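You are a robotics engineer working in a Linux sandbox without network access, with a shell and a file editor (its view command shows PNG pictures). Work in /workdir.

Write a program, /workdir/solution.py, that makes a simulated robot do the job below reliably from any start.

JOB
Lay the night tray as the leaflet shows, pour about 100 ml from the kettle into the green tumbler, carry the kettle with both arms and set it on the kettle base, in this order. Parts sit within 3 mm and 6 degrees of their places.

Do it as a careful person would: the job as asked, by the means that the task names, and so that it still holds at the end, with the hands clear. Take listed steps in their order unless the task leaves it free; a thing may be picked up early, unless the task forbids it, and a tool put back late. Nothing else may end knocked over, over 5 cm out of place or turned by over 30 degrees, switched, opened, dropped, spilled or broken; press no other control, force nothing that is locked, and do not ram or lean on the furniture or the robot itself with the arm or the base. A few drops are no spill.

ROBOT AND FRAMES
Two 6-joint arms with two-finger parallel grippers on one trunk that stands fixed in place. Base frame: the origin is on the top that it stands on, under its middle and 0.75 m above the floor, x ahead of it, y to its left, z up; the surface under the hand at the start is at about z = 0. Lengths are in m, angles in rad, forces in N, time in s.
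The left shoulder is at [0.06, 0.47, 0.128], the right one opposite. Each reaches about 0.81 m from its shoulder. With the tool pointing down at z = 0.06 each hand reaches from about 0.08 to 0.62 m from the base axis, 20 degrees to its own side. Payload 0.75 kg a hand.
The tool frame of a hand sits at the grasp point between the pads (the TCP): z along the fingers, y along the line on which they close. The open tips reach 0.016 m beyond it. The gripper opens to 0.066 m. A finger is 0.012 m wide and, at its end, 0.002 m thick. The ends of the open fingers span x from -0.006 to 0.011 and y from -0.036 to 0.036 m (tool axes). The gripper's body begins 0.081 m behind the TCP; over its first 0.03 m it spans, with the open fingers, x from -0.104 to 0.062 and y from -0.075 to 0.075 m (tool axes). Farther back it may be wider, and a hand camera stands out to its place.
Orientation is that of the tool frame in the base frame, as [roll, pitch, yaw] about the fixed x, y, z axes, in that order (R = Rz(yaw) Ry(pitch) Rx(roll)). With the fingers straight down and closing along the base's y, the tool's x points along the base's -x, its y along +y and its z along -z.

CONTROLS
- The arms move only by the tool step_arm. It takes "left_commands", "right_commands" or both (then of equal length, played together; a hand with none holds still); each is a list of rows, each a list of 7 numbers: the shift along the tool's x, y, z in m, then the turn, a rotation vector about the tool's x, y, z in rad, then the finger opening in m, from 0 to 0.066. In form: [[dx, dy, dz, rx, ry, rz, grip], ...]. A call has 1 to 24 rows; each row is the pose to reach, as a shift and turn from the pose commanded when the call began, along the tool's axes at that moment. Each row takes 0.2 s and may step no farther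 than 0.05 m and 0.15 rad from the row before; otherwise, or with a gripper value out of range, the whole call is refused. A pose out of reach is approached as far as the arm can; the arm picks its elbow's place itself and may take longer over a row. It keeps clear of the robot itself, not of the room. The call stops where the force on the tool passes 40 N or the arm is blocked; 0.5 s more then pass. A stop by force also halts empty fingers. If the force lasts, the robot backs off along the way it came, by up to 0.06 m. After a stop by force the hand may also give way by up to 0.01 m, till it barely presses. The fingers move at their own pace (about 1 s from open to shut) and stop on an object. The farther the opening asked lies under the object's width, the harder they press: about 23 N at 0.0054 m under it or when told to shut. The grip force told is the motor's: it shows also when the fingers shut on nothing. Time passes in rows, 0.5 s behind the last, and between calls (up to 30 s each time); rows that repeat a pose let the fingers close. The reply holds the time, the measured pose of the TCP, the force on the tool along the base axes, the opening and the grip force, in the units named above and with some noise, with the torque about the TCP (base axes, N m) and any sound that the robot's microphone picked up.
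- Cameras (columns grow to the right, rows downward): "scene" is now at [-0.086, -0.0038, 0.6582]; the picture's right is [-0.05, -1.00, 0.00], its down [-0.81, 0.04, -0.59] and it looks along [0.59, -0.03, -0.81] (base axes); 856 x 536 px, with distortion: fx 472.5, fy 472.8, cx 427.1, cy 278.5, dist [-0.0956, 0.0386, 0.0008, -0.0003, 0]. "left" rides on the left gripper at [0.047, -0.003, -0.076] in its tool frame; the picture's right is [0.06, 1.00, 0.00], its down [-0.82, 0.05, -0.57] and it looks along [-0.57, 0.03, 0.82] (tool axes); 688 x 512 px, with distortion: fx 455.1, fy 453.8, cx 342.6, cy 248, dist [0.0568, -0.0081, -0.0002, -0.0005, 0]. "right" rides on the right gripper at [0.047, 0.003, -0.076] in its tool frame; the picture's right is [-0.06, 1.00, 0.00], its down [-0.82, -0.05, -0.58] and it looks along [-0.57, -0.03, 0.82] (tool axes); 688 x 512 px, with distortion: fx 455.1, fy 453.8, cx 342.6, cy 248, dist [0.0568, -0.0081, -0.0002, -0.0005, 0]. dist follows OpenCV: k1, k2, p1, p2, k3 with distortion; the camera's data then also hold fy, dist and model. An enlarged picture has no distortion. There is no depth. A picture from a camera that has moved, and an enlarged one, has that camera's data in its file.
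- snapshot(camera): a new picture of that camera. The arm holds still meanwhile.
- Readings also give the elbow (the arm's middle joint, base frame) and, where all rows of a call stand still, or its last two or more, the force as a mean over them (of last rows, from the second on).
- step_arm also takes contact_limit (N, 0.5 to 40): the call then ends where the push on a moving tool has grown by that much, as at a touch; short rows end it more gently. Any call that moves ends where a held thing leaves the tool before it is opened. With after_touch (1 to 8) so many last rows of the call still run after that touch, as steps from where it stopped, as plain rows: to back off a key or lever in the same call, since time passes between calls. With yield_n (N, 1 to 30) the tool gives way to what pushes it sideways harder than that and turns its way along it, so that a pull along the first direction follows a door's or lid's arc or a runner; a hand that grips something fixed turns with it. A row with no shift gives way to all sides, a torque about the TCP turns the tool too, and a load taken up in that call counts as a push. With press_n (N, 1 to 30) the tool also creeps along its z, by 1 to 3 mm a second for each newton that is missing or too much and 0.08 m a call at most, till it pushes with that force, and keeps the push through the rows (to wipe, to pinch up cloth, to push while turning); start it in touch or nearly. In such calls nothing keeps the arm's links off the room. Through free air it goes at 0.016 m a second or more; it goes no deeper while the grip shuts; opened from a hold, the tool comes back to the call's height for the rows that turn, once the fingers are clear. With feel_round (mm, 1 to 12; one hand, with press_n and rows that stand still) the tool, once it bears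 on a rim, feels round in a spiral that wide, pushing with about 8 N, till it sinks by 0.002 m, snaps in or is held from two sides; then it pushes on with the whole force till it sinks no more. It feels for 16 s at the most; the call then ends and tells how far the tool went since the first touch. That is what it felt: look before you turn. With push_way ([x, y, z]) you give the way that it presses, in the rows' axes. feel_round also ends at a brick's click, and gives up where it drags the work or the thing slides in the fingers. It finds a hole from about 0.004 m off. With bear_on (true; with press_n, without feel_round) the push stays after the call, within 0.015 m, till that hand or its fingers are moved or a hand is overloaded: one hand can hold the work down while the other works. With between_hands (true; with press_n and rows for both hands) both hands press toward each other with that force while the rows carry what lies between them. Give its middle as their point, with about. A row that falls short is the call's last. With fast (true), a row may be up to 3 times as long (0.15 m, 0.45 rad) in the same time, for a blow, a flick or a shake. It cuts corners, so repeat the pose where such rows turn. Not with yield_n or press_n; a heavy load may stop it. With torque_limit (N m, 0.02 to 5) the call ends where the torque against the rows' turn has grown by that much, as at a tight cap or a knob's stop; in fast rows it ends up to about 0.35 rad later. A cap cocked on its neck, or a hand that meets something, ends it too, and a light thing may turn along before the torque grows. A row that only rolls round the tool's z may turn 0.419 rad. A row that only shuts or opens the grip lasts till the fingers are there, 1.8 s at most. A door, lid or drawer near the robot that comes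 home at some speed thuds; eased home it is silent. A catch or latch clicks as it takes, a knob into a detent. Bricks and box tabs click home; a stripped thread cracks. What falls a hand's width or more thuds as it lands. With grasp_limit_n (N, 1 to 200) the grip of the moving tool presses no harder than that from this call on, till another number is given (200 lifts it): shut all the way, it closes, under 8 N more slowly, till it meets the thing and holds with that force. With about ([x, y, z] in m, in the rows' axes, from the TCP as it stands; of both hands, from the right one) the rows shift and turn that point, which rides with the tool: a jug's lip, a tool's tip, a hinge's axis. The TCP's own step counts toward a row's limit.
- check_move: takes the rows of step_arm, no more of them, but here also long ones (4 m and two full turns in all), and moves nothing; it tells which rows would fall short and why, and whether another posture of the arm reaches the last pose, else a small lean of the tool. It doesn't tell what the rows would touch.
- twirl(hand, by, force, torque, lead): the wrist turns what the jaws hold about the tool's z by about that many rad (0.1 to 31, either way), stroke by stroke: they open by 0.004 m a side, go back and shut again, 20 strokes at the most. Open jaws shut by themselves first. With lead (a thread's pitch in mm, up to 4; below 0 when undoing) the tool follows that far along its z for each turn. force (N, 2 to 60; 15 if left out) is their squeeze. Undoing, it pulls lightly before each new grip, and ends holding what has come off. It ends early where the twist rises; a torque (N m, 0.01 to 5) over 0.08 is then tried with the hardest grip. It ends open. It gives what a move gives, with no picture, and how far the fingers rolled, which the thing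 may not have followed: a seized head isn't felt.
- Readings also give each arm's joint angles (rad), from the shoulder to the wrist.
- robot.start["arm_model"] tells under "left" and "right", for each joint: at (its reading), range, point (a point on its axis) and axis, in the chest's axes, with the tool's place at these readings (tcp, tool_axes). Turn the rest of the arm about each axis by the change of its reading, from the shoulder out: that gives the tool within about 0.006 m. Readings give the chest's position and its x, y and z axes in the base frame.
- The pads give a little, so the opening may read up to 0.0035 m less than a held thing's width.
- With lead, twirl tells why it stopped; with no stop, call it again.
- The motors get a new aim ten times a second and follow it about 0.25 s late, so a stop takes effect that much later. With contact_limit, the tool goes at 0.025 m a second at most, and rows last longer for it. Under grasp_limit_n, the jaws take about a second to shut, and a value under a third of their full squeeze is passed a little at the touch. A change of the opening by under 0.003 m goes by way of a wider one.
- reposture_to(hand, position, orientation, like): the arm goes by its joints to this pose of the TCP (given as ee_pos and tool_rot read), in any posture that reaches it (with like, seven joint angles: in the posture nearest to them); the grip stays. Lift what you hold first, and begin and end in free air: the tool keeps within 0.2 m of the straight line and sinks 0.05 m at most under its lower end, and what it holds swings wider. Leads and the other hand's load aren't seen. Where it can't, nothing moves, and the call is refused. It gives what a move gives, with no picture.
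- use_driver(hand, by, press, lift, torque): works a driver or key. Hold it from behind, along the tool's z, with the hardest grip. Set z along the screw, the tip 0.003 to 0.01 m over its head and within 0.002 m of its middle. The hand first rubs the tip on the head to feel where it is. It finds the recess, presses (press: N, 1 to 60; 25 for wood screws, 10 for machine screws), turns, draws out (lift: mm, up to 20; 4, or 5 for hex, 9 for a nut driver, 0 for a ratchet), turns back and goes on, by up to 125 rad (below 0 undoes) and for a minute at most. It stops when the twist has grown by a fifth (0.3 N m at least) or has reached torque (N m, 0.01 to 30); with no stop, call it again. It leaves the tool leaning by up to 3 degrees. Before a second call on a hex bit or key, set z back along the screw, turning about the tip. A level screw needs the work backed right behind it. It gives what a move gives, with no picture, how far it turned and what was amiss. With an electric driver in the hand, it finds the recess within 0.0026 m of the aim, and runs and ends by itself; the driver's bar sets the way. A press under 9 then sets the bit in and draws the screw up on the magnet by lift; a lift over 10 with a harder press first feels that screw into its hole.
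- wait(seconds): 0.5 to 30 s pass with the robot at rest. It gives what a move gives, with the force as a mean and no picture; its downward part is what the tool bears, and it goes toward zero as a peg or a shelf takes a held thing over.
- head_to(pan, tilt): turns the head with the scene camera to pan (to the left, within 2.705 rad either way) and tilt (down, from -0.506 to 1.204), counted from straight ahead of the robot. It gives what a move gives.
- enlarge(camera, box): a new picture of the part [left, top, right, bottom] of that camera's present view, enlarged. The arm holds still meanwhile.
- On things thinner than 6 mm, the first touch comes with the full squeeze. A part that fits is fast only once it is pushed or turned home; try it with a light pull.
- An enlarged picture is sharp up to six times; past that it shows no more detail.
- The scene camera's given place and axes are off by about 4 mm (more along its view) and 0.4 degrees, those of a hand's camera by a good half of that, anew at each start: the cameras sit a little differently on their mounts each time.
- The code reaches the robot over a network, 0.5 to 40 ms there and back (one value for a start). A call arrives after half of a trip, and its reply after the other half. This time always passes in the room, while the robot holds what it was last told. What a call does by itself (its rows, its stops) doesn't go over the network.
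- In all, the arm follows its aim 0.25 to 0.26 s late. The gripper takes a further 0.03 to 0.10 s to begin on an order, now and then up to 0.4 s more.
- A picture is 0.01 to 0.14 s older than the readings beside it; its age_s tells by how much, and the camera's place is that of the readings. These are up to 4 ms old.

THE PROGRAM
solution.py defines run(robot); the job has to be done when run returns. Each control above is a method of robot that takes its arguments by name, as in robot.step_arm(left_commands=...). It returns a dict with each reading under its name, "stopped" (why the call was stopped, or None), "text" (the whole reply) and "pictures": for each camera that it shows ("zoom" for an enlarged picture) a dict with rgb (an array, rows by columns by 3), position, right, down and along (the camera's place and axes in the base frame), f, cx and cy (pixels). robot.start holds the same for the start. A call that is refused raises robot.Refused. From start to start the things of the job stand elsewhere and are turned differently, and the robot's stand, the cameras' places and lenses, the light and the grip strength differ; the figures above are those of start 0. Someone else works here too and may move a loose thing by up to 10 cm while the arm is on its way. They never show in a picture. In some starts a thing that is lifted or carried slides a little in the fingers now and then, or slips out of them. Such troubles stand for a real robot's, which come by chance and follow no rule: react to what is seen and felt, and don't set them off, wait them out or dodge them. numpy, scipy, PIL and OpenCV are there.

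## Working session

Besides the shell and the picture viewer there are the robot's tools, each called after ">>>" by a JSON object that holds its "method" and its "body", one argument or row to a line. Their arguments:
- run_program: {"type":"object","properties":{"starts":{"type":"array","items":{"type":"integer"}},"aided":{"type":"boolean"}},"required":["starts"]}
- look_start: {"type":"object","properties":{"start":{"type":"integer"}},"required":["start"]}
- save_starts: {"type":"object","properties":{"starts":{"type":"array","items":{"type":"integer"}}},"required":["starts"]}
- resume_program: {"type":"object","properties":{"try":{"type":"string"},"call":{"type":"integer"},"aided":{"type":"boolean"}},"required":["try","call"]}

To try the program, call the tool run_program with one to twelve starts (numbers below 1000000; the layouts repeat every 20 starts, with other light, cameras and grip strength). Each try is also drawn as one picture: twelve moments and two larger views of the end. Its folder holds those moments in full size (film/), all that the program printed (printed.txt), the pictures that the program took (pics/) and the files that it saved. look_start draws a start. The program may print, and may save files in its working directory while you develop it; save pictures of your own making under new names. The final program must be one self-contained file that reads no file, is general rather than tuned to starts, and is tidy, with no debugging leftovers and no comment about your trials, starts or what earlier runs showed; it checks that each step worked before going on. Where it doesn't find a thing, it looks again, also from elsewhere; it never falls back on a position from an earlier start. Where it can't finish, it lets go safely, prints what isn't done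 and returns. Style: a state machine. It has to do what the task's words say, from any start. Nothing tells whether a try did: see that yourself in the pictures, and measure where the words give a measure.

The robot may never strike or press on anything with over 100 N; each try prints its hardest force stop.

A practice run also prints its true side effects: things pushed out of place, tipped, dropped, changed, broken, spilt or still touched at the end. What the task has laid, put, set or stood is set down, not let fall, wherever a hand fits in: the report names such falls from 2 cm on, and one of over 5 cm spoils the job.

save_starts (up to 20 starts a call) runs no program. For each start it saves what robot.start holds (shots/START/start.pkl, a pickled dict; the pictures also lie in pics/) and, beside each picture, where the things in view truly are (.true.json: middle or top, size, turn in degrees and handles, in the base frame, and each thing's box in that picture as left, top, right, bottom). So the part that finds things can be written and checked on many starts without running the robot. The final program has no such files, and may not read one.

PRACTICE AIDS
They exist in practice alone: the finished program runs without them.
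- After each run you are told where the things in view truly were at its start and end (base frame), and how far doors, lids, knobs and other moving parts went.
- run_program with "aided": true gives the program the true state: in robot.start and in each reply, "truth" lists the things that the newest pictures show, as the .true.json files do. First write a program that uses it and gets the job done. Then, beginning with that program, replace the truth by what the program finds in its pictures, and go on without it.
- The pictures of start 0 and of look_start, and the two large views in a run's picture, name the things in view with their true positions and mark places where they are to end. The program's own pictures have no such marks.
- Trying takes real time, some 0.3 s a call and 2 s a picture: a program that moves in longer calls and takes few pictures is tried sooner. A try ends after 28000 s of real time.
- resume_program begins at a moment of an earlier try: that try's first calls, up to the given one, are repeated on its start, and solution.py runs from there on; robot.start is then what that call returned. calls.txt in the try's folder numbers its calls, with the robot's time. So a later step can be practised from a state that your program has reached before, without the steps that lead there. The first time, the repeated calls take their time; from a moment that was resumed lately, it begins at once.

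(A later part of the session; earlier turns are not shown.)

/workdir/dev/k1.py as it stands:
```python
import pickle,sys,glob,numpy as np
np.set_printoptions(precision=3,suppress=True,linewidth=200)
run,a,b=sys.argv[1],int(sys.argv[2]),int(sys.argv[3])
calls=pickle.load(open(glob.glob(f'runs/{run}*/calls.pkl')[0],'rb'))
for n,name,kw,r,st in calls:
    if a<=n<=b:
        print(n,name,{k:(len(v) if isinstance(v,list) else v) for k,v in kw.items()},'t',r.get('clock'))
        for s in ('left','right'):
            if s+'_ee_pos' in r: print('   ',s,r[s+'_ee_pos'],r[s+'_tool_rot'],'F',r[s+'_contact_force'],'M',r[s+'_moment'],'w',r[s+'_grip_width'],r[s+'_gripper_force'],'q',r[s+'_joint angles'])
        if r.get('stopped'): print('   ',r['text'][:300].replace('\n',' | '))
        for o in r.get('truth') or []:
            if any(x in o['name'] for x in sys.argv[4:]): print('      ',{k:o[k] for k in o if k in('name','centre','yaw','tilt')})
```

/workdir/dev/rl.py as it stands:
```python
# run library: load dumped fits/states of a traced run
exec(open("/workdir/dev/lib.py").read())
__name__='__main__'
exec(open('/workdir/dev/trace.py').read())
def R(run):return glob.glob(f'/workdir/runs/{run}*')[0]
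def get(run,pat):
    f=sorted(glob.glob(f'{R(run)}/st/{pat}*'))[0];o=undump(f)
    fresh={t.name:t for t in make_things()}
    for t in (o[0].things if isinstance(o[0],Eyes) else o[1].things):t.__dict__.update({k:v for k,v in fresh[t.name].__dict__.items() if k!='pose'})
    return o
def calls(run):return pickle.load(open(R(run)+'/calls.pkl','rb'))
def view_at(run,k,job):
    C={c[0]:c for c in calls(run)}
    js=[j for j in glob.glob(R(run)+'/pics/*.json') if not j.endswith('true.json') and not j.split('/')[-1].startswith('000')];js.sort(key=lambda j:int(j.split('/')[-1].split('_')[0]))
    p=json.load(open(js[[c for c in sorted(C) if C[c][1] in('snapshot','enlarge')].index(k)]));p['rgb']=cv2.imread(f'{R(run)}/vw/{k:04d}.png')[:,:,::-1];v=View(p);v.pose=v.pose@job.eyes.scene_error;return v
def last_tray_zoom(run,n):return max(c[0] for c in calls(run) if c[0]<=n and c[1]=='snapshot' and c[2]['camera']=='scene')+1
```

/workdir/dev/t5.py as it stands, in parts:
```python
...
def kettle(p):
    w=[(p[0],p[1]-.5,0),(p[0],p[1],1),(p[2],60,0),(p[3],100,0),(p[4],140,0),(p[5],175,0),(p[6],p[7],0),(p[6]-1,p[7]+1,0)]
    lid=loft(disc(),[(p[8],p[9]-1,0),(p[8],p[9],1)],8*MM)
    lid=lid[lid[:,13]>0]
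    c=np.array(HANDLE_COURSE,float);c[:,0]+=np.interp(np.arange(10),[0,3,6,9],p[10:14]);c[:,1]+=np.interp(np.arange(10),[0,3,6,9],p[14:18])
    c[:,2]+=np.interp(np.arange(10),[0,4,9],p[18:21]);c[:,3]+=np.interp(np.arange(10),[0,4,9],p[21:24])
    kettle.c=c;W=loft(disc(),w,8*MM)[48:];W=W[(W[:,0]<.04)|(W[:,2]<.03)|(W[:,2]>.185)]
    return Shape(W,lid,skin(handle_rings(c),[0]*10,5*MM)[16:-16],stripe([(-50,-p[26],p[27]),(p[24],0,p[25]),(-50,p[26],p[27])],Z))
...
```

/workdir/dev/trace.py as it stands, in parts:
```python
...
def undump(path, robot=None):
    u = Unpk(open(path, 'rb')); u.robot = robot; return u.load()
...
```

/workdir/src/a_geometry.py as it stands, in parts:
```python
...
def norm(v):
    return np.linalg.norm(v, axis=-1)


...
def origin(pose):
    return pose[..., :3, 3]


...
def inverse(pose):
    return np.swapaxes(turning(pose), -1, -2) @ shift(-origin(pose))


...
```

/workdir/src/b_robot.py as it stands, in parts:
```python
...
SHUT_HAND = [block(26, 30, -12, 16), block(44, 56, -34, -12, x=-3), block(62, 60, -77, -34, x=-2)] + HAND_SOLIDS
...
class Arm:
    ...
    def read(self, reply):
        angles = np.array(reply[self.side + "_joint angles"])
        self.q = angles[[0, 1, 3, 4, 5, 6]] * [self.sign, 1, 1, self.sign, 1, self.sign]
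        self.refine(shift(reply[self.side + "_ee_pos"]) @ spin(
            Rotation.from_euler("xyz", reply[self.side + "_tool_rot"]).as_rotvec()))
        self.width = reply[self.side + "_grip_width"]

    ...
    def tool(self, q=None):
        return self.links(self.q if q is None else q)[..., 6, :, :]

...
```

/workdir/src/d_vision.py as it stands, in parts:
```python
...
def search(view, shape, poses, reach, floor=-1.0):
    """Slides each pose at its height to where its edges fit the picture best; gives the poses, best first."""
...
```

View /workdir/v/a.png

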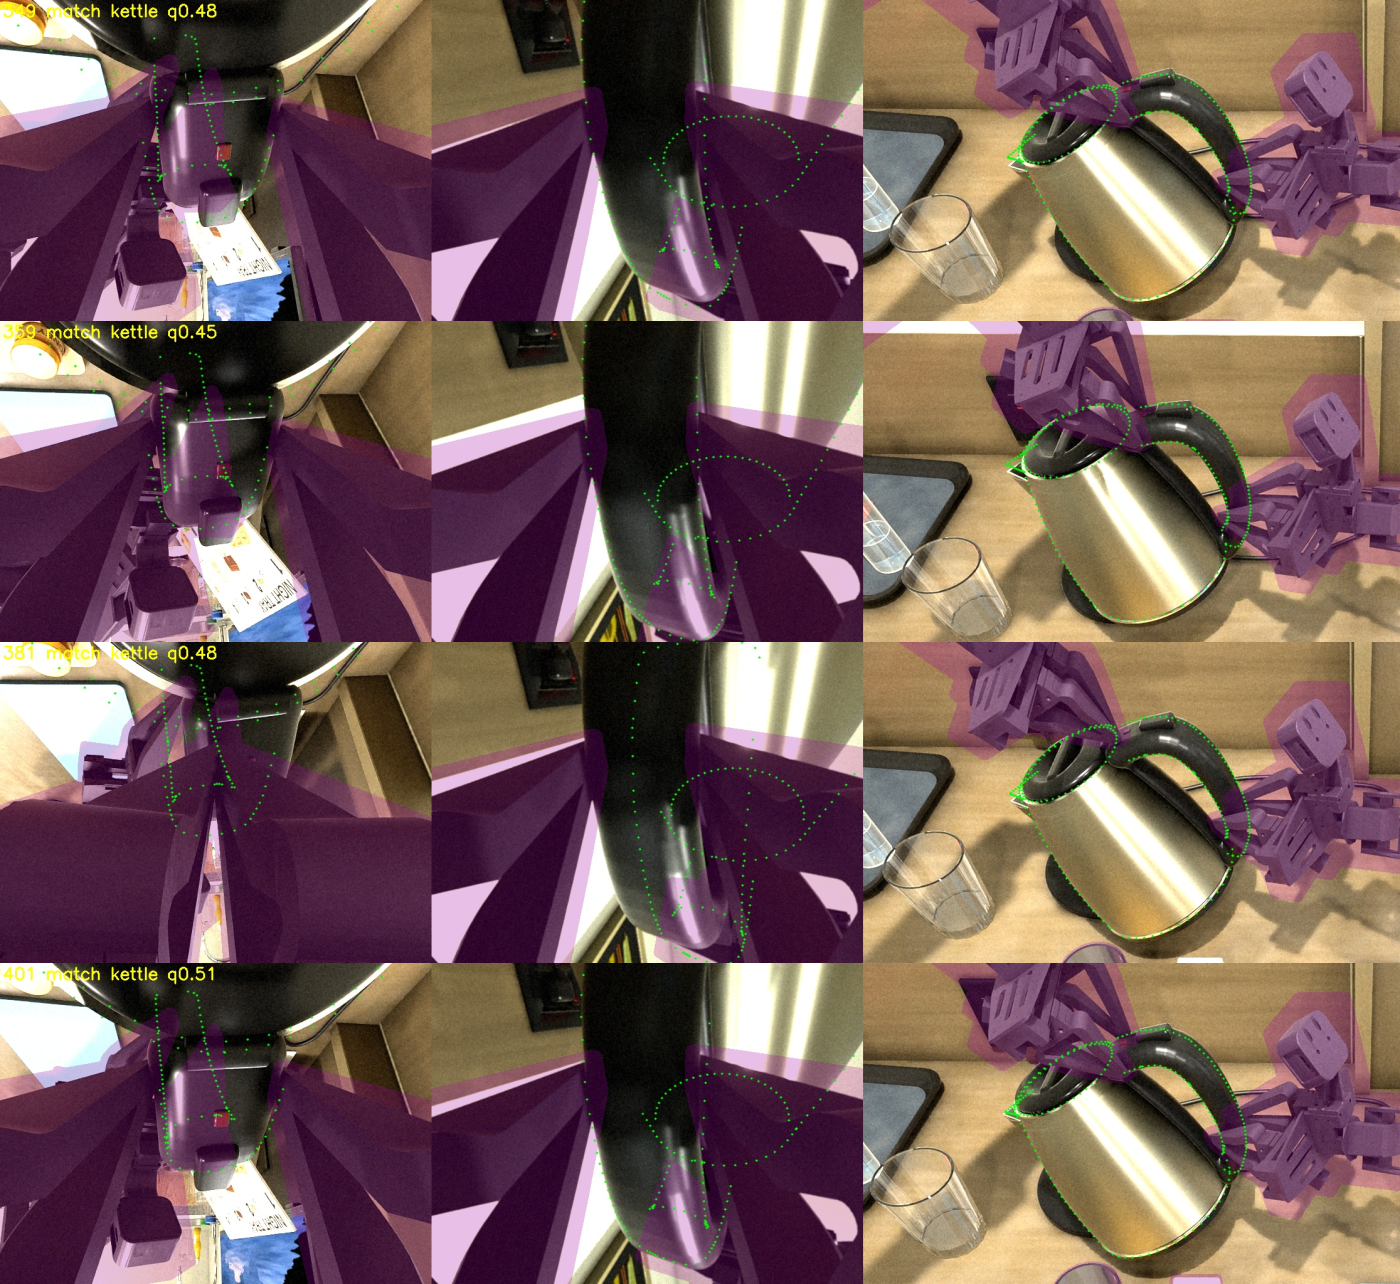

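```bash
cd /workdir && cat > dev/k7.py <<'E'
exec(open('/workdir/dev/rl.py').read())
np.set_printoptions(precision=1)
for run in sys.argv[1:]:
  C={c[0]:c for c in calls(run)}
  for f in sorted(glob.glob(R(run)+'/st/s*')):
    if not any(k in f for k in('bring','tilt','let_go','return','recover','grasp_kettle')): continue
    name,job=undump(f); n=int(f.split('/')[-1][1:5]); c=job.carrier
    if not c: continue
    line=f'{run} {n} {name[:8]:8s} st{c.stage:.0f}'
    for k,arm in enumerate(job.rig.arms):
        g=inverse(job.kettle.pose)@arm.tool()
        line+=f' | {arm.side[0]} at{origin(g)*1e3} z{g[:3,2]*10} y{g[:3,1]*10} w{arm.width*1e3:.1f}'
    print(line)
E
python dev/k7.py 018_start77 016_start60 016_start62 016_start63 016_start64 016_start67 016_start68 016_start74 016_start76 016_start79 | cut -c1-220; python dev/k7.py 016_start77 | head -2
```

```text
018_start77 325 BRING_KE st0 | l at[ 67.7   0.9 187.9] z[ 1.9  1.6 -9.7] y[-0.2  9.9  1.6] w39.5 | r at[113.9   1.7  84. ] z[-9.3  2.8 -2.3] y[-3.1 -9.4  1.2] w32.5
018_start77 329 RECOVER  st13 | l at[ 88.8 -50.1 246.2] z[ 4.1  2.  -8.9] y[-1.   9.8  1.7] w0.0 | r at[158.1 -39.5 127.6] z[-9.3  2.6 -2.7] y[-2.8 -9.6  0.5] w31.7
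018_start77 344 GRASP_KE st14 | l at[ 61.    3.8 198.5] z[ 1.4  1.7 -9.8] y[-0.1  9.9  1.7] w65.5 | r at[112.5   4.8  77.2] z[-9.1  3.9  1.1] y[-3.7 -9.1  1.6] w31.2
018_start77 359 BRING_KE st14 | l at[ 61.9   0.5 202.1] z[ 1.7  1.7 -9.7] y[0.1 9.8 1.7] w41.6 | r at[113.9   1.   82.7] z[-9.4  3.5  0.1] y[-3.5 -9.3  1.3] w31.7
018_start77 361 RECOVER  st18 | l at[ 68.6  -9.5 216.4] z[ 2.3  1.8 -9.6] y[0.6 9.8 2. ] w4.2 | r at[114.5  -4.8  69.6] z[-9.2  3.9 -0.5] y[-3.9 -9.2  0.8] w31.2
018_start77 376 GRASP_KE st16 | l at[ 58.    1.2 208.4] z[ 1.8  1.6 -9.7] y[0.3 9.8 1.7] w65.5 | r at[105.1  11.8  77.4] z[-9.3  3.5  1.3] y[-3.3 -9.3  1.3] w31.2
018_start77 381 RECOVER  st16 | l at[ 59.9   1.1 206.9] z[ 1.8  1.7 -9.7] y[0.3 9.8 1.7] w0.0 | r at[106.   14.6  74. ] z[-9.3  3.5  1.2] y[-3.4 -9.3  1.4] w31.2
018_start77 396 GRASP_KE st15 | l at[ 63.2   2.9 207. ] z[ 1.7  1.7 -9.7] y[0.3 9.8 1.8] w66.0 | r at[111.5  -0.3  88.8] z[-9.   4.2  1.2] y[-4.1 -9.1  1. ] w31.2
018_start77 412 BRING_KE st15 | l at[ 68.6  -0.3 198.3] z[ 1.5  1.8 -9.7] y[0.  9.8 1.8] w42.1 | r at[110.4   4.3  80.9] z[-9.4  3.4  0.4] y[-3.4 -9.4  1. ] w31.2
018_start77 423 TILT     st40 | l at[ 70.8   0.6 196.4] z[ 0.4  1.5 -9.9] y[-0.   9.9  1.5] w42.1 | r at[108.5   2.6  80.9] z[-8.3  3.5  4.4] y[-3.2 -9.4  1.5] w30.4
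018_start77 516 RETURN_K st72 | l at[ 72.    0.5 195.6] z[-0.2  1.3 -9.9] y[0.  9.9 1.3] w41.6 | r at[108.8   2.8  79.6] z[-5.1  3.1  8. ] y[-3.4 -9.3  1.4] w30.4
018_start77 518 RECOVER  st62 | l at[ 83.4   5.4 187.7] z[-0.9  1.5 -9.9] y[0.4 9.9 1.4] w0.0 | r at[107.5   9.4  61.5] z[-5.1  3.3  7.9] y[-3.3 -9.3  1.7] w30.2
018_start77 533 GRASP_KE st52 | l at[ 73.2   2.4 199.7] z[ 0.2  1.4 -9.9] y[0.2 9.9 1.4] w66.0 | r at[103.9   3.5  95.5] z[-4.6  3.2  8.3] y[-2.7 -9.4  2.2] w30.2
018_start77 553 RETURN_K st53 | l at[ 79.3   2.1 195.3] z[ 0.5  2.  -9.8] y[0.4 9.8 2. ] w41.3 | r at[107.3   3.   89.5] z[-7.   3.5  6.2] y[-3.7 -9.2  1.1] w29.9
018_start77 584 LET_GO   st-12 | l at[ 83.7   1.  189. ] z[ 1.5  2.5 -9.6] y[1.1 9.6 2.7] w40.8 | r at[101.9   4.9  79.9] z[-9.1  4.1 -1. ] y[-4.2 -9.   1.1] w28.6
016_start60 254 GRASP_KE st-10 | l at[ 65.6  -1.6 191.2] z[ 1.7  1.7 -9.7] y[0.  9.8 1.7] w66.0 | r at[114.7   2.8  81.1] z[-9.3  3.  -2. ] y[-3.2 -9.4  1.2] w66.0
016_start60 267 BRING_KE st0 | l at[ 62.3   0.3 192.5] z[ 2.   1.7 -9.7] y[-0.1  9.8  1.7] w41.3 | r at[110.2   2.5  83.4] z[-9.3  2.9 -2.2] y[-3.2 -9.4  1.2] w32.3
016_start60 281 TILT     st40 | l at[ 63.2   1.1 190.9] z[ 0.8  1.6 -9.8] y[-0.1  9.9  1.6] w41.3 | r at[112.7   2.   79.7] z[-8.6  3.5  3.8] y[-3.3 -9.4  1.3] w31.8
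016_start60 379 RETURN_K st72 | l at[ 64.8   2.3 190.5] z[ 0.   1.7 -9.8] y[-0.2  9.8  1.7] w41.0 | r at[114.1   3.6  79.2] z[-5.6  2.7  7.8] y[-3.3 -9.4  0.9] w31.8
016_start60 410 LET_GO   st-12 | l at[ 63.1   0.3 191.4] z[ 1.8  2.1 -9.6] y[0.1 9.8 2.2] w40.8 | r at[108.1   4.1  82.8] z[-9.4  3.1 -1.7] y[-3.3 -9.4  1.1] w31.2
016_start62 278 GRASP_KE st-10 | l at[ 65.9   0.3 192.4] z[ 3.5  0.  -9.4] y[-0. 10.  0.] w66.0 | r at[115.1   1.3  81.1] z[-9.4  2.9 -1.9] y[-3.2 -9.4  1.2] w65.6
016_start62 291 BRING_KE st0 | l at[ 63.2  -0.4 192.7] z[ 3.4 -0.  -9.4] y[ 0.1 10.   0. ] w42.5 | r at[112.3   1.8  79.1] z[-9.3  3.1 -2.1] y[-3.4 -9.3  1.2] w32.1
016_start62 305 TILT     st40 | l at[ 64.2  -1.3 193.8] z[ 3.2 -0.1 -9.5] y[ 0.1 10.  -0. ] w42.5 | r at[113.9   0.7  77.4] z[-9.   3.8  2.2] y[-3.6 -9.2  1.3] w31.6
016_start62 399 RETURN_K st73 | l at[ 65.9   0.5 191.5] z[ 3.4 -0.2 -9.4] y[ 0.3 10.  -0.1] w42.5 | r at[114.2   0.8  78.2] z[-7.5  3.7  5.5] y[-3.6 -9.3  1.2] w32.0
016_start62 430 LET_GO   st-12 | l at[ 63.3   0.5 191.5] z[ 3.4 -0.1 -9.4] y[ 0.3 10.   0. ] w42.5 | r at[109.8   4.4  83.8] z[-9.3  3.3 -1.7] y[-3.5 -9.3  1.1] w31.3
016_start63 237 GRASP_KE st-10 | l at[ 66.7   2.3 187.1] z[ 3.4 -0.  -9.4] y[ 0. 10. -0.] w66.1 | r at[115.    1.6  78.7] z[-9.3  1.3 -3.5] y[-1.6 -9.9  0.5] w66.1
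016_start63 250 BRING_KE st0 | l at[ 66.4   1.  184.4] z[ 3.6  0.2 -9.3] y[-0.1 10.   0.2] w39.2 | r at[114.1   1.6  78.1] z[-9.2  1.4 -3.8] y[-1.6 -9.9  0.3] w33.1
016_start63 264 TILT     st40 | l at[ 65.    0.8 185.6] z[ 3.2  0.2 -9.5] y[-0.2 10.   0.1] w39.2 | r at[111.9   0.9  75.6] z[-9.7  1.6  1.7] y[-1.6 -9.9  0.6] w33.1
016_start63 358 RETURN_K st73 | l at[ 65.9   0.6 185.9] z[ 3.2  0.1 -9.5] y[-0.1 10.   0. ] w39.2 | r at[113.    1.3  75.8] z[-7.9  1.7  5.9] y[-1.7 -9.8  0.6] w32.9
016_start63 393 LET_GO   st-12 | l at[ 65.1  -0.5 185.8] z[ 3.   0.1 -9.5] y[-0.  10.   0.1] w39.2 | r at[106.9   2.4  79.2] z[-9.5  1.3 -2.9] y[-1.5 -9.9  0.6] w31.7
016_start64 256 GRASP_KE st-10 | l at[ 65.   -1.1 191.1] z[ 1.8  1.7 -9.7] y[-0.   9.9  1.7] w66.1 | r at[115.8   2.5  80.9] z[-9.3  3.  -2. ] y[-3.3 -9.4  1.1] w66.1
016_start64 269 BRING_KE st0 | l at[ 64.1  -1.3 191. ] z[ 1.9  1.7 -9.7] y[-0.   9.9  1.7] w41.4 | r at[114.6   1.1  82.8] z[-9.3  3.  -2.2] y[-3.3 -9.4  1.2] w32.5
016_start64 283 TILT     st40 | l at[ 63.7  -0.  191.3] z[ 0.7  1.7 -9.8] y[-0.   9.9  1.7] w41.4 | r at[114.6   1.6  80.4] z[-8.5  3.5  3.9] y[-3.3 -9.4  1.2] w32.2
016_start64 386 RETURN_K st72 | l at[ 64.5   0.3 190.5] z[-0.3  1.8 -9.8] y[-0.1  9.8  1.8] w41.2 | r at[113.9   2.7  79. ] z[-5.4  2.7  8. ] y[-3.3 -9.4  1. ] w31.9
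016_start64 421 LET_GO   st-12 | l at[ 64.5  -0.9 190.8] z[ 1.6  1.9 -9.7] y[0.1 9.8 2. ] w41.2 | r at[111.4   2.5  83.3] z[-9.4  3.  -1.7] y[-3.2 -9.4  1.1] w31.4
016_start67 233 GRASP_KE st-10 | l at[ 66.5  -0.1 189.4] z[ 1.7  1.7 -9.7] y[0.  9.9 1.7] w66.0 | r at[116.8   2.3  79.1] z[-9.3  3.  -2. ] y[-3.3 -9.4  1.1] w66.0
016_start67 246 BRING_KE st0 | l at[ 67.9  -1.1 189.6] z[ 2.1  1.7 -9.6] y[-0.1  9.8  1.7] w40.3 | r at[116.5   1.1  81.2] z[-9.3  2.9 -2.2] y[-3.2 -9.4  1.1] w32.4
016_start67 260 TILT     st40 | l at[ 66.3   2.1 189.7] z[ 1.6  1.6 -9.7] y[-0.1  9.9  1.6] w40.3 | r at[114.7   1.1  78.2] z[-8.5  3.4  4. ] y[-3.1 -9.4  1.3] w32.4
016_start67 341 TILT     st70 | l at[ 66.2   3.1 189.9] z[ 1.6  1.3 -9.8] y[0.  9.9 1.4] w39.6 | r at[114.6   2.1  76.6] z[-5.7  3.1  7.6] y[-3.4 -9.3  1.2] w31.9
016_start67 368 RETURN_K st72 | l at[ 67.3   3.1 189.4] z[ 1.6  1.4 -9.8] y[-0.   9.9  1.4] w39.4 | r at[115.4   1.8  76.6] z[-5.4  3.   7.9] y[-3.4 -9.3  1.2] w31.9
016_start67 434 LET_GO   st-12 | l at[ 68.2  -0.6 186.7] z[ 0.8  2.2 -9.7] y[-0.1  9.8  2.2] w38.9 | r at[102.9   5.8  80.9] z[-9.6  2.6 -0.8] y[-2.7 -9.6  0.9] w29.3
016_start67 456 GRASP_KE st-10 | l at[ 66.1  -1.6 191.9] z[ 1.7  1.7 -9.7] y[-0.   9.8  1.7] w66.0 | r at[116.7   3.7  78.8] z[-9.3  3.  -2. ] y[-3.3 -9.4  1.1] w66.0
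016_start67 469 RETURN_K st0 | l at[ 66.   -1.4 192.9] z[ 2.   1.7 -9.6] y[-0.   9.8  1.8] w41.5 | r at[114.8   2.4  82.4] z[-9.3  2.9 -2.3] y[-3.2 -9.4  1.2] w32.4
016_start67 490 LET_GO   st-12 | l at[ 66.1  -1.2 192.1] z[ 1.9  1.7 -9.7] y[0.1 9.8 1.8] w41.3 | r at[115.4   2.7  81.2] z[-9.4  2.9 -1.9] y[-3.2 -9.4  1.2] w32.4
016_start68 313 GRASP_KE st-10 | l at[ 68.6  -1.4 189.4] z[ 1.7  1.7 -9.7] y[0.  9.9 1.7] w66.0 | r at[114.2   2.   80.7] z[-9.3  3.  -2. ] y[-3.3 -9.4  1.1] w66.0
016_start68 326 BRING_KE st0 | l at[ 68.5  -1.1 189.5] z[ 2.   1.6 -9.7] y[-0.1  9.9  1.7] w40.3 | r at[112.9   2.2  83.4] z[-9.3  2.9 -2.3] y[-3.2 -9.4  1.1] w32.1
016_start68 340 TILT     st40 | l at[ 70.5   1.  185.4] z[ 1.   1.6 -9.8] y[-0.2  9.9  1.6] w39.1 | r at[108.    2.   79.3] z[-8.3  3.3  4.6] y[-3.  -9.4  1.4] w30.6
016_start68 453 RETURN_K st72 | l at[ 71.1   2.1 184.1] z[ 1.1  1.3 -9.8] y[-0.   9.9  1.3] w39.3 | r at[106.9   2.8  78.8] z[-5.   2.8  8.2] y[-3.  -9.4  1.3] w30.3
016_start68 775 LET_GO   st-12 | l at[ 81.3  -2.1 183.4] z[ 0.2  2.3 -9.7] y[0.6 9.7 2.3] w38.8 | r at[103.9   1.8  78.8] z[-9.6  2.9  0. ] y[-2.9 -9.5  0.8] w29.1
016_start68 797 GRASP_KE st-10 | l at[ 68.2   1.4 186.1] z[ 3.4  0.  -9.4] y[-0. 10. -0.] w65.8 | r at[115.1   3.   81.8] z[-8.9  2.6 -3.7] y[-3.2 -9.4  1.1] w66.0
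016_start68 810 RETURN_K st0 | l at[ 67.5  -1.8 186. ] z[ 3.7  0.  -9.3] y[ 0.1 10.   0.1] w39.8 | r at[115.5   0.8  83.6] z[-8.8  2.8 -4. ] y[-3.4 -9.4  1. ] w32.5
016_start68 817 LET_GO   st-12 | l at[ 66.3   0.8 163.9] z[ 3.9  0.  -9.2] y[ 0.1 10.   0.1] w39.8 | r at[117.    2.2  60.9] z[-8.8  2.7 -3.9] y[-3.4 -9.4  1. ] w32.5
016_start74 249 GRASP_KE st-10 | l at[ 64.5  -1.2 191. ] z[ 1.7  1.7 -9.7] y[-0.   9.8  1.8] w66.1 | r at[115.1   2.8  80.7] z[-9.3  3.  -2. ] y[-3.2 -9.4  1.2] w65.9
016_start74 262 BRING_KE st0 | l at[ 64.3   0.9 190.2] z[ 1.7  1.7 -9.7] y[-0.2  9.9  1.7] w41.0 | r at[113.5   3.   80.1] z[-9.3  2.9 -2.2] y[-3.2 -9.4  1.2] w32.2
016_start74 276 TILT     st40 | l at[ 63.7   2.  189.7] z[ 0.9  1.7 -9.8] y[-0.1  9.8  1.7] w41.0 | r at[113.7   1.   76.5] z[-8.6  3.4  3.8] y[-3.2 -9.4  1.2] w31.9
016_start74 376 RETURN_K st72 | l at[ 63.7   1.4 188.8] z[-0.2  1.6 -9.9] y[-0.1  9.9  1.6] w40.9 | r at[114.    0.8  76.4] z[-5.5  2.9  7.9] y[-3.3 -9.4  1.1] w31.7
016_start74 415 LET_GO   st-12 | l at[ 64.3   0.8 189.8] z[ 1.6  1.9 -9.7] y[-0.   9.8  1.9] w40.7 | r at[108.4   3.6  80.2] z[-9.4  3.1 -1.6] y[-3.3 -9.4  1.1] w30.8
016_start74 437 GRASP_KE st-10 | l at[ 65.6  -1.2 191.2] z[ 1.7  1.7 -9.7] y[-0.   9.8  1.7] w65.5 | r at[115.9   3.9  78.2] z[-9.3  3.  -2. ] y[-3.3 -9.4  1.1] w65.9
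016_start74 450 RETURN_K st0 | l at[ 67.3  -1.8 193.3] z[ 2.   1.7 -9.6] y[0.2 9.8 1.8] w41.6 | r at[115.9  -0.8  78.8] z[-9.2  3.1 -2.3] y[-3.4 -9.3  1.1] w32.2
016_start74 471 LET_GO   st-12 | l at[ 66.5  -0.5 192.4] z[ 2.   1.9 -9.6] y[0.1 9.8 2. ] w41.0 | r at[115.5   0.2  78.6] z[-9.3  3.  -2. ] y[-3.3 -9.4  1.2] w32.2
016_start76 283 GRASP_KE st-10 | l at[ 64.5   0.4 186.7] z[ 3.4 -0.  -9.4] y[-0.  10.  -0.1] w66.0 | r at[116.4   1.5  80.7] z[-9.3  3.  -2. ] y[-3.2 -9.4  1.2] w66.0
016_start76 296 BRING_KE st0 | l at[ 65.   -0.5 185.9] z[ 3.6 -0.1 -9.3] y[-0.  10.  -0.1] w39.5 | r at[114.5  -0.2  80.9] z[-9.3  2.9 -2.3] y[-3.3 -9.4  1.2] w32.2
016_start76 310 TILT     st40 | l at[ 65.1  -2.  185.9] z[ -0.6   0.2 -10. ] y[ 0.1 10.   0.2] w39.8 | r at[115.5  -2.3  80.6] z[-9.4  3.2 -0.9] y[-3.3 -9.4  1.2] w32.2
016_start76 415 RETURN_K st75 | l at[ 65.9  -1.7 184.1] z[-4.2  0.1 -9.1] y[ 0.1 10.   0.1] w39.8 | r at[117.1  -0.8  82. ] z[-9.4  3.3  0. ] y[-3.3 -9.4  1. ] w32.2
016_start76 450 LET_GO   st-12 | l at[ 67.3   1.5 185.4] z[ 3.3 -0.1 -9.4] y[-0.1 10.  -0.1] w39.8 | r at[114.5   0.6  78.9] z[-9.4  3.  -1.7] y[-3.2 -9.4  1.3] w32.2
016_start76 472 GRASP_KE st-10 | l at[ 65.   -0.  187.8] z[ 3.4  0.  -9.4] y[-0.1 10.  -0. ] w65.8 | r at[115.8   2.8  83.2] z[-9.3  3.  -2. ] y[-3.2 -9.4  1.2] w66.0
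016_start76 485 RETURN_K st0 | l at[ 65.4  -0.3 186.2] z[ 3.7 -0.  -9.3] y[-0. 10. -0.] w39.5 | r at[113.2   1.2  83.4] z[-9.3  2.9 -2.3] y[-3.2 -9.4  1.1] w32.2
016_start76 514 LET_GO   st-12 | l at[ 65.4   1.3 184.5] z[ 3.6 -0.  -9.3] y[-0.2 10.  -0.1] w39.5 | r at[113.7   2.   81.2] z[-9.4  2.8 -1.9] y[-3.1 -9.4  1.3] w32.2
016_start76 536 GRASP_KE st-10 | l at[ 63.6   0.5 189.4] z[ 3.4 -0.  -9.4] y[-0. 10. -0.] w65.5 | r at[123.8   2.4  98.2] z[-9.2  3.2 -2.3] y[-3.4 -9.4  0.4] w66.0
016_start76 549 RETURN_K st0 | l at[ 64.8  -0.7 190.6] z[ 3.7 -0.1 -9.3] y[ 0.1 10.  -0.1] w40.3 | r at[121.8  -2.3 100.8] z[-9.1  3.3 -2.6] y[-3.5 -9.3  0.5] w33.8
016_start76 566 LET_GO   st-12 | l at[ 64.8  -1.2 189.2] z[ 3.6 -0.  -9.3] y[ 0.1 10.   0. ] w40.3 | r at[121.9  -2.2  98.8] z[-9.2  3.3 -2.3] y[-3.5 -9.4  0.5] w33.8
016_start76 590 GRASP_KE st-10 | l at[ 65.7   1.5 188.2] z[ 3.4 -0.  -9.4] y[ 0. 10. -0.] w66.0 | r at[116.2   1.2  78.7] z[-9.3  3.  -2. ] y[-3.2 -9.4  1.1] w65.8
016_start76 603 RETURN_K st0 | l at[ 65.8  -1.3 189.2] z[ 3.7  0.  -9.3] y[ 0.2 10.   0.1] w40.3 | r at[114.3  -1.3  80.3] z[-9.2  3.2 -2.3] y[-3.5 -9.3  1. ] w32.2
016_start76 632 LET_GO   st-12 | l at[ 65.1   0.5 189.2] z[ 3.4  0.  -9.4] y[ 0. 10.  0.] w40.3 | r at[113.9  -0.7  79.6] z[-9.3  3.  -1.9] y[-3.3 -9.4  1.2] w32.2
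016_start76 654 GRASP_KE st-10 | l at[ 64.9   0.4 188.8] z[ 3.4 -0.  -9.4] y[-0.1 10.  -0. ] w66.0 | r at[115.9   1.3  79.3] z[-9.4  2.9 -1.9] y[-3.2 -9.4  1.1] w66.0
016_start76 667 RETURN_K st0 | l at[ 64.6  -0.5 188.3] z[ 3.8  0.1 -9.2] y[-0.1 10.   0. ] w40.0 | r at[113.5   0.6  79.2] z[-9.3  2.9 -2.4] y[-3.2 -9.4  1.1] w32.2
016_start76 680 LET_GO   st-12 | l at[ 64.3   0.2 187.3] z[ 3.7  0.  -9.3] y[-0.1 10.  -0. ] w40.0 | r at[113.6   0.8  77.6] z[-9.3  2.9 -2.1] y[-3.2 -9.4  1.2] w32.2
016_start76 702 GRASP_KE st-10 | l at[ 66.2   1.6 188.6] z[ 3.4  0.  -9.4] y[-0. 10.  0.] w66.0 | r at[116.    1.5  81. ] z[-9.3  3.  -2. ] y[-3.2 -9.4  1.1] w66.0
016_start76 715 RETURN_K st0 | l at[ 66.1   0.1 189.2] z[ 3.6  0.  -9.3] y[ 0.  10.   0.1] w40.3 | r at[114.1   0.9  81.2] z[-9.3  3.  -2.3] y[-3.3 -9.4  1.1] w32.2
016_start76 744 LET_GO   st-12 | l at[ 66.1   1.1 187.5] z[ 3.6  0.  -9.3] y[-0. 10.  0.] w40.3 | r at[114.4   0.7  79.4] z[-9.3  3.  -2. ] y[-3.3 -9.4  1.3] w32.2
016_start79 312 GRASP_KE st-10 | l at[ 67.5   1.8 189.1] z[ 3.5 -0.  -9.4] y[ 0. 10. -0.] w65.9 | r at[112.9   0.8  78.5] z[-9.3  3.  -2. ] y[-3.2 -9.4  1.1] w65.9
016_start79 325 BRING_KE st0 | l at[ 64.1   0.4 184.5] z[ 3.5  0.1 -9.4] y[-0.1 10.   0.1] w40.0 | r at[111.3   4.3  76.2] z[-9.3  2.9 -2.2] y[-3.2 -9.4  1.1] w32.1
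016_start79 339 TILT     st40 | l at[ 64.3   0.7 185.8] z[ 3.4 -0.  -9.4] y[-0.2 10.  -0.1] w40.0 | r at[112.1   2.6  73.6] z[-8.5  3.5  4. ] y[-3.3 -9.4  1.3] w31.6
016_start79 445 RETURN_K st72 | l at[ 65.9   0.2 185.6] z[ 3.2 -0.2 -9.5] y[-0.  10.  -0.2] w40.0 | r at[112.7   2.2  72.4] z[-5.3  3.   7.9] y[-3.4 -9.3  1.2] w31.6
016_start79 472 LET_GO   st-12 | l at[ 65.2  -1.6 187.2] z[ 3.3  0.  -9.4] y[ 0.1 10.   0. ] w40.0 | r at[110.5   3.6  79.8] z[-9.3  3.2 -1.7] y[-3.4 -9.3  1.2] w31.1
016_start77 312 GRASP_KE st-10 | l at[ 66.2   0.4 188.2] z[ 1.7  1.7 -9.7] y[-0.   9.9  1.7] w66.0 | r at[115.7   3.3  82.6] z[-9.3  3.  -2. ] y[-3.2 -9.4  1.1] w66.0
016_start77 325 BRING_KE st0 | l at[ 67.7   0.9 187.9] z[ 1.9  1.6 -9.7] y[-0.2  9.9  1.6] w39.5 | r at[113.9   1.7  84. ] z[-9.3  2.8 -2.3] y[-3.1 -9.4  1.2] w32.5
```

```bash
cd /workdir && for r in runs/016_start* runs/015_start*; do echo -n "$r: "; grep "match_held" $r/trace.txt | python -c "
import sys,re,numpy as np
for l in sys.stdin:
    m=re.search(r'^ *(\d+) +match_held (.*?) q(\S+).*?\[(.*?)\]mm \[(.*?)\]deg',l)
    d=np.array(m[4].replace('-',' -').split(),float);a=np.array(m[5].replace('-',' -').split(),float)
    if np.linalg.norm(d)>3.0 or np.linalg.norm(a)>4: print(m[1],m[2].split()[-1],d,np.linalg.norm(a).round(),end='; ')
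"; echo; done; python dev/k1.py 018_start77 516 519 kettle | cut -c1-330
```

```text
runs/016_start60: 171 jar [ 3.   0.9 -1.3] 2.0; 
runs/016_start61: 
runs/016_start62: 
runs/016_start63: 174 jar [-2.3 -0.1  2.3] 3.0; 
runs/016_start64: 142 tin [ 0.9 -0.2 -5. ] 0.0; 173 tin [-1.   0.1 -3.9] 2.0; 
runs/016_start67: 109 card [-0.1 -0.3 -4.8] 0.0; 113 card [ 0.   0.2 -7.3] 0.0; 204 tumbler [-4.2  0.2 -1.8] 3.0; 
runs/016_start68: 281 tumbler [-4.8  0.   0.2] 6.0; 
runs/016_start73: 169 jar [-3.8  0.4  1.1] 4.0; 200 tumbler [46.7  1.2 34.1] 42.0; 
runs/016_start74: 
runs/016_start76: 
runs/016_start77: 121 holder [ -7.8   0.4 -10.3] 19.0; 179 tin [-2.3  0.3 -4.2] 4.0; 283 tumbler [ -2.2  -0.8 -23.9] 1.0; 288 tumbler [ 0.2  0.1 -3.3] 0.0; 
runs/016_start79: 240 jar [-0.3 -0.6  4.7] 9.0; 251 jar [ 1.7  0.7 -4.2] 1.0; 
runs/015_start40: 
runs/015_start43: 148 tin [-1.   0.4 -6.4] 2.0; 
runs/015_start45: 170 jar [-2.9  0.8  1.5] 2.0; 
runs/015_start48: 140 card [-0.   0.5 -3. ] 2.0; 260 tumbler [-16.6  -0.7  -3.9] 9.0; 
runs/015_start49: 84 holder [-2.8 -0.  -6.4] 6.0; 175 card [ 1.  -0.1  4.5] 0.0; 179 card [-0.8  0.1 -8.9] 0.0; 
runs/015_start52: 121 card [-0.6 -0.7 -3. ] 0.0; 
516 enlarge {'camera': 'scene', 'box': 4} t None
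       {'name': 'kettle', 'centre': [0.278, 0.116, 0.209], 'yaw': -81.0, 'tilt': 73}
       {'name': 'kettle base', 'centre': [0.483, 0.286, 0.012], 'yaw': -93.0, 'tilt': 0}
       {'name': 'kettle switch', 'centre': [0.273, 0.18, 0.306]}
       {'name': 'kettle lid', 'centre': [0.269, 0.205, 0.207]}
       {'name': 'kettle cord', 'centre': [0.592, 0.156, 0.004]}
517 step_arm {'left_commands': 5, 'right_commands': 5} t 687.7
    left [0.2707, 0.1843, 0.2914] [3.086, 1.159, 1.802] F [-2.2, -0.3, -3.7] M [-0.15, 0.32, 0.24] w 0.0411 29.7 q [0.609, -0.541, 0.0, 2.262, 1.103, 0.693, -1.321]
    right [0.2765, 0.0669, 0.2729] [-2.271, 1.175, -0.894] F [1.6, 10.3, -6.4] M [0.04, -0.29, -0.44] w 0.0304 32.5 q [1.114, 0.15, 0.0, 1.737, 1.822, 0.225, -2.196]
       {'name': 'kettle', 'centre': [0.28, 0.109, 0.209], 'yaw': -81.0, 'tilt': 69}
       {'name': 'kettle base', 'centre': [0.483, 0.286, 0.012], 'yaw': -93.0, 'tilt': 0}
       {'name': 'kettle switch', 'centre': [0.278, 0.166, 0.31]}
       {'name': 'kettle lid', 'centre': [0.272, 0.198, 0.214]}
       {'name': 'kettle cord', 'centre': [0.592, 0.156, 0.004]}
518 step_arm {'left_commands': 5, 'right_commands': 5} t 688.5
    left [0.2735, 0.1848, 0.2937] [3.016, 1.157, 1.738] F [1.6, -1.6, 1.6] M [-0.02, -0.06, 0.01] w 0.0 23.2 q [0.607, -0.541, 0.0, 2.253, 1.089, 0.686, -1.333]
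    right [0.2827, 0.0636, 0.2693] [-2.279, 1.159, -0.908] F [0.1, -0.7, -6.5] M [0.04, -0.03, 0.11] w 0.0302 33.0 q [1.1, 0.15, 0.0, 1.74, 1.778, 0.227, -2.168]
    clock: 688.5 | left_ee_pos: [0.2735, 0.1848, 0.2937] | left_tool_rot: [3.016, 1.157, 1.738] | left_contact_force: [1.6, -1.6, 1.6] | left_moment: [-0.02, -0.06, 0.01] | left_grip_width: 0.0 | left_gripper_force: 23.2 | left_joint angles: [0.607, -0.541, 0.0, 2.253, 1.089, 0.686, -1.333] | left_elbow: [-0.0251, 0.52
       {'name': 'kettle', 'centre': [0.286, 0.084, 0.195], 'yaw': -63.0, 'tilt': 84}
       {'name': 'kettle base', 'centre': [0.483, 0.286, 0.012], 'yaw': -93.0, 'tilt': 0}
       {'name': 'kettle switch', 'centre': [0.284, 0.166, 0.278]}
       {'name': 'kettle lid', 'centre': [0.28, 0.171, 0.176]}
       {'name': 'kettle cord', 'centre': [0.592, 0.156, 0.004]}
519 wait {'seconds': 0.5} t 689.5
    left [0.2733, 0.1848, 0.293] [3.019, 1.157, 1.742] F [0.8, -1.7, 1.4] M [0.04, 0.01, 0.07] w 0.0 23.9 q [0.607, -0.541, 0.0, 2.255, 1.091, 0.686, -1.333]
    right [0.2825, 0.0637, 0.2684] [-2.284, 1.159, -0.913] F [1.0, -0.5, -5.3] M [-0.02, -0.09, 0.16] w 0.0302 32.2 q [1.1, 0.152, 0.0, 1.74, 1.782, 0.225, -2.168]
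       {'name': 'kettle', 'centre': [0.286, 0.084, 0.194], 'yaw': -62.0, 'tilt': 84}
       {'name': 'kettle base', 'centre': [0.483, 0.286, 0.012], 'yaw': -93.0, 'tilt': 0}
       {'name': 'kettle switch', 'centre': [0.284, 0.166, 0.277]}
       {'name': 'kettle lid', 'centre': [0.279, 0.171, 0.175]}
       {'name': 'kettle cord', 'centre': [0.592, 0.156, 0.004]}
```

```bash
cd /workdir
(python dev/t10.py 0 2 3 4 5 6 7 8 9 1 > /tmp/a0.txt 2>&1 &) ; python dev/t10.py 10 11 12 13 14 15 16 17 18 19 > /tmp/b0.txt 2>&1; sleep 10; cat /tmp/a0.txt /tmp/b0.txt
```

```text
0 K[0.48 0.28] T[0.26 0.25] turn10 | l z188 sw10 pv0.15 dn76>12 room0.22 tq13.0,12.8,2.3 gap72 | r z80 sw17 pv-0.90 dn12>16 room0.05 tq15.9,15.5,14.8 gap5  h [98. 50. 22. 22.] top 0.109 3
2 K[0.48 0.18] T[0.27 0.15] turn10 | l z188 sw0 pv0.00 dn70>-10 room0.16 tq15.2,15.1,5.6 gap58 | r z80 sw17 pv-0.60 dn12>39 room0.23 tq14.1,13.6,12.3 gap3  h [102.  38.  22.  22.] top 0.112 5
3 K[0.48 0.18] T[0.27 0.14] turn0 | l z188 sw10 pv0.00 dn76>-0 room0.21 tq15.1,14.9,5.2 gap59 | r z80 sw8 pv-0.60 dn21>51 room0.26 tq14.3,13.9,12.4 gap17  h [110.  62.  30.  22.] top 0.135 5
4 K[0.48 0.28] T[0.26 0.25] turn10 | l z188 sw10 pv0.15 dn76>12 room0.22 tq13.0,12.9,2.3 gap72 | r z80 sw17 pv-0.90 dn12>16 room0.04 tq15.9,15.5,14.7 gap4  h [102.  54.  22.  22.] top 0.112 3
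5 K[0.43 0.13] T[0.21 0.09] turn40 | l z188 sw0 pv0.45 dn70>26 room0.23 tq15.9,15.6,4.9 gap60 | r z100 sw19 pv-0.45 dn13>51 room0.31 tq11.2,10.6,13.6 gap26  h [90. 26. 22. 22.] top 0.1 5
6 K[0.48 0.23] T[0.26 0.2 ] turn10 | l z188 sw10 pv0.00 dn76>-0 room0.17 tq14.0,13.8,3.5 gap66 | r z80 sw17 pv-0.90 dn12>16 room0.14 tq15.0,14.6,13.3 gap2  h [102.  54.  22.  22.] top 0.113 4
7 K[0.48 0.28] T[0.29 0.23] turn10 | l z188 sw10 pv0.00 dn76>-0 room0.20 tq13.1,12.9,3.5 gap72 | r z80 sw17 pv-0.90 dn12>16 room0.04 tq15.9,15.4,14.6 gap5  h [102.  38.  22.  22.] top 0.129 4
8 K[0.48 0.23] T[0.28 0.2 ] turn10 | l z188 sw10 pv0.00 dn76>-0 room0.20 tq14.0,13.8,3.8 gap66 | r z80 sw17 pv-0.90 dn12>16 room0.17 tq15.0,14.6,13.4 gap3  h [98. 42. 22. 22.] top 0.111 5
9 K[0.48 0.28] T[0.26 0.24] turn10 | l z188 sw10 pv0.15 dn76>12 room0.23 tq13.1,12.9,2.5 gap72 | r z80 sw17 pv-0.90 dn12>16 room0.05 tq16.0,15.6,14.4 gap1  h [102.  54.  22.  22.] top 0.113 3
1 K[0.48 0.23] T[0.22 0.19] turn10 | l z188 sw0 pv0.15 dn70>2 room0.17 tq14.3,14.1,3.1 gap63 | r z80 sw8 pv-0.90 dn21>28 room0.20 tq15.2,14.8,12.7 gap17  h [106.  58.  22.  22.] top 0.117 4
10 K[0.43 0.19] T[0.19 0.15] turn30 | l z188 sw10 pv0.45 dn80>46 room0.23 tq14.2,13.9,4.7 gap63 | r z80 sw17 pv-0.60 dn12>39 room0.30 tq13.4,12.9,12.8 gap2  h [86. 22. 22. 22.] top 0.096 4
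11 K[0.48 0.19] T[0.15 0.15] turn30 | l z188 sw0 pv0.00 dn70>-10 room0.06 tq15.2,15.1,3.4 gap58 | r z80 sw17 pv-0.45 dn12>50 room0.27 tq14.1,13.6,12.7 gap2  h [53. 22. 22. 22.] top 0.115 3
12 K[0.48 0.19] T[0.26 0.13] turn20 | l z188 sw0 pv0.15 dn70>2 room0.10 tq15.2,15.1,4.9 gap58 | r z80 sw17 pv-0.60 dn12>39 room0.29 tq14.1,13.6,12.5 gap2  h [102.  38.  22.  22.] top 0.112 4
13 K[0.48 0.18] T[0.27 0.15] turn20 | l z188 sw0 pv0.00 dn70>-10 room0.14 tq15.3,15.2,5.1 gap57 | r z80 sw17 pv-0.60 dn12>39 room0.29 tq14.0,13.6,13.1 gap3  h [102.  38.  22.  22.] top 0.112 5
14 K[0.48 0.28] T[0.26 0.24] turn10 | l z188 sw10 pv0.15 dn76>12 room0.23 tq13.1,12.9,2.5 gap72 | r z80 sw17 pv-0.90 dn12>16 room0.05 tq16.0,15.6,14.5 gap1  h [106.  58.  26.  22.] top 0.117 3
15 K[0.48 0.19] T[0.24 0.15] turn20 | l z188 sw10 pv0.45 dn76>36 room0.22 tq15.1,14.9,4.6 gap60 | r z80 sw17 pv-0.60 dn12>39 room0.29 tq14.1,13.6,12.7 gap2  h [102.  38.  22.  22.] top 0.112 5
16 K[0.43 0.14] T[0.18 0.08] turn40 | l z188 sw0 pv0.60 dn70>38 room0.25 tq15.8,15.5,5.3 gap60 | r z100 sw19 pv-0.30 dn13>61 room0.29 tq11.2,10.6,13.2 gap26  h [102.  38.  22.  22.] top 0.112 4
17 K[0.48 0.28] T[0.26 0.24] turn10 | l z188 sw10 pv0.15 dn76>12 room0.24 tq13.0,12.8,2.5 gap72 | r z80 sw17 pv-0.90 dn12>16 room0.06 tq15.9,15.5,14.4 gap4  h [102.  54.  22.  22.] top 0.112 4
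18 K[0.48 0.28] T[0.21 0.24] turn20 | l z188 sw0 pv-0.60 dn90>58 room0.07 tq14.1,14.0,3.1 gap62 | r z80 sw17 pv-0.90 dn12>16 room0.05 tq16.0,15.6,14.8 gap1  h [106.  58.  22.  22.] top 0.117 2
19 K[0.48 0.23] T[0.24 0.18] turn20 | l z188 sw0 pv0.15 dn70>2 room0.17 tq14.3,14.1,3.3 gap63 | r z80 sw17 pv-0.75 dn12>28 room0.19 tq15.0,14.6,13.4 gap2  h [102.  38.  22.  22.] top 0.113 4
```

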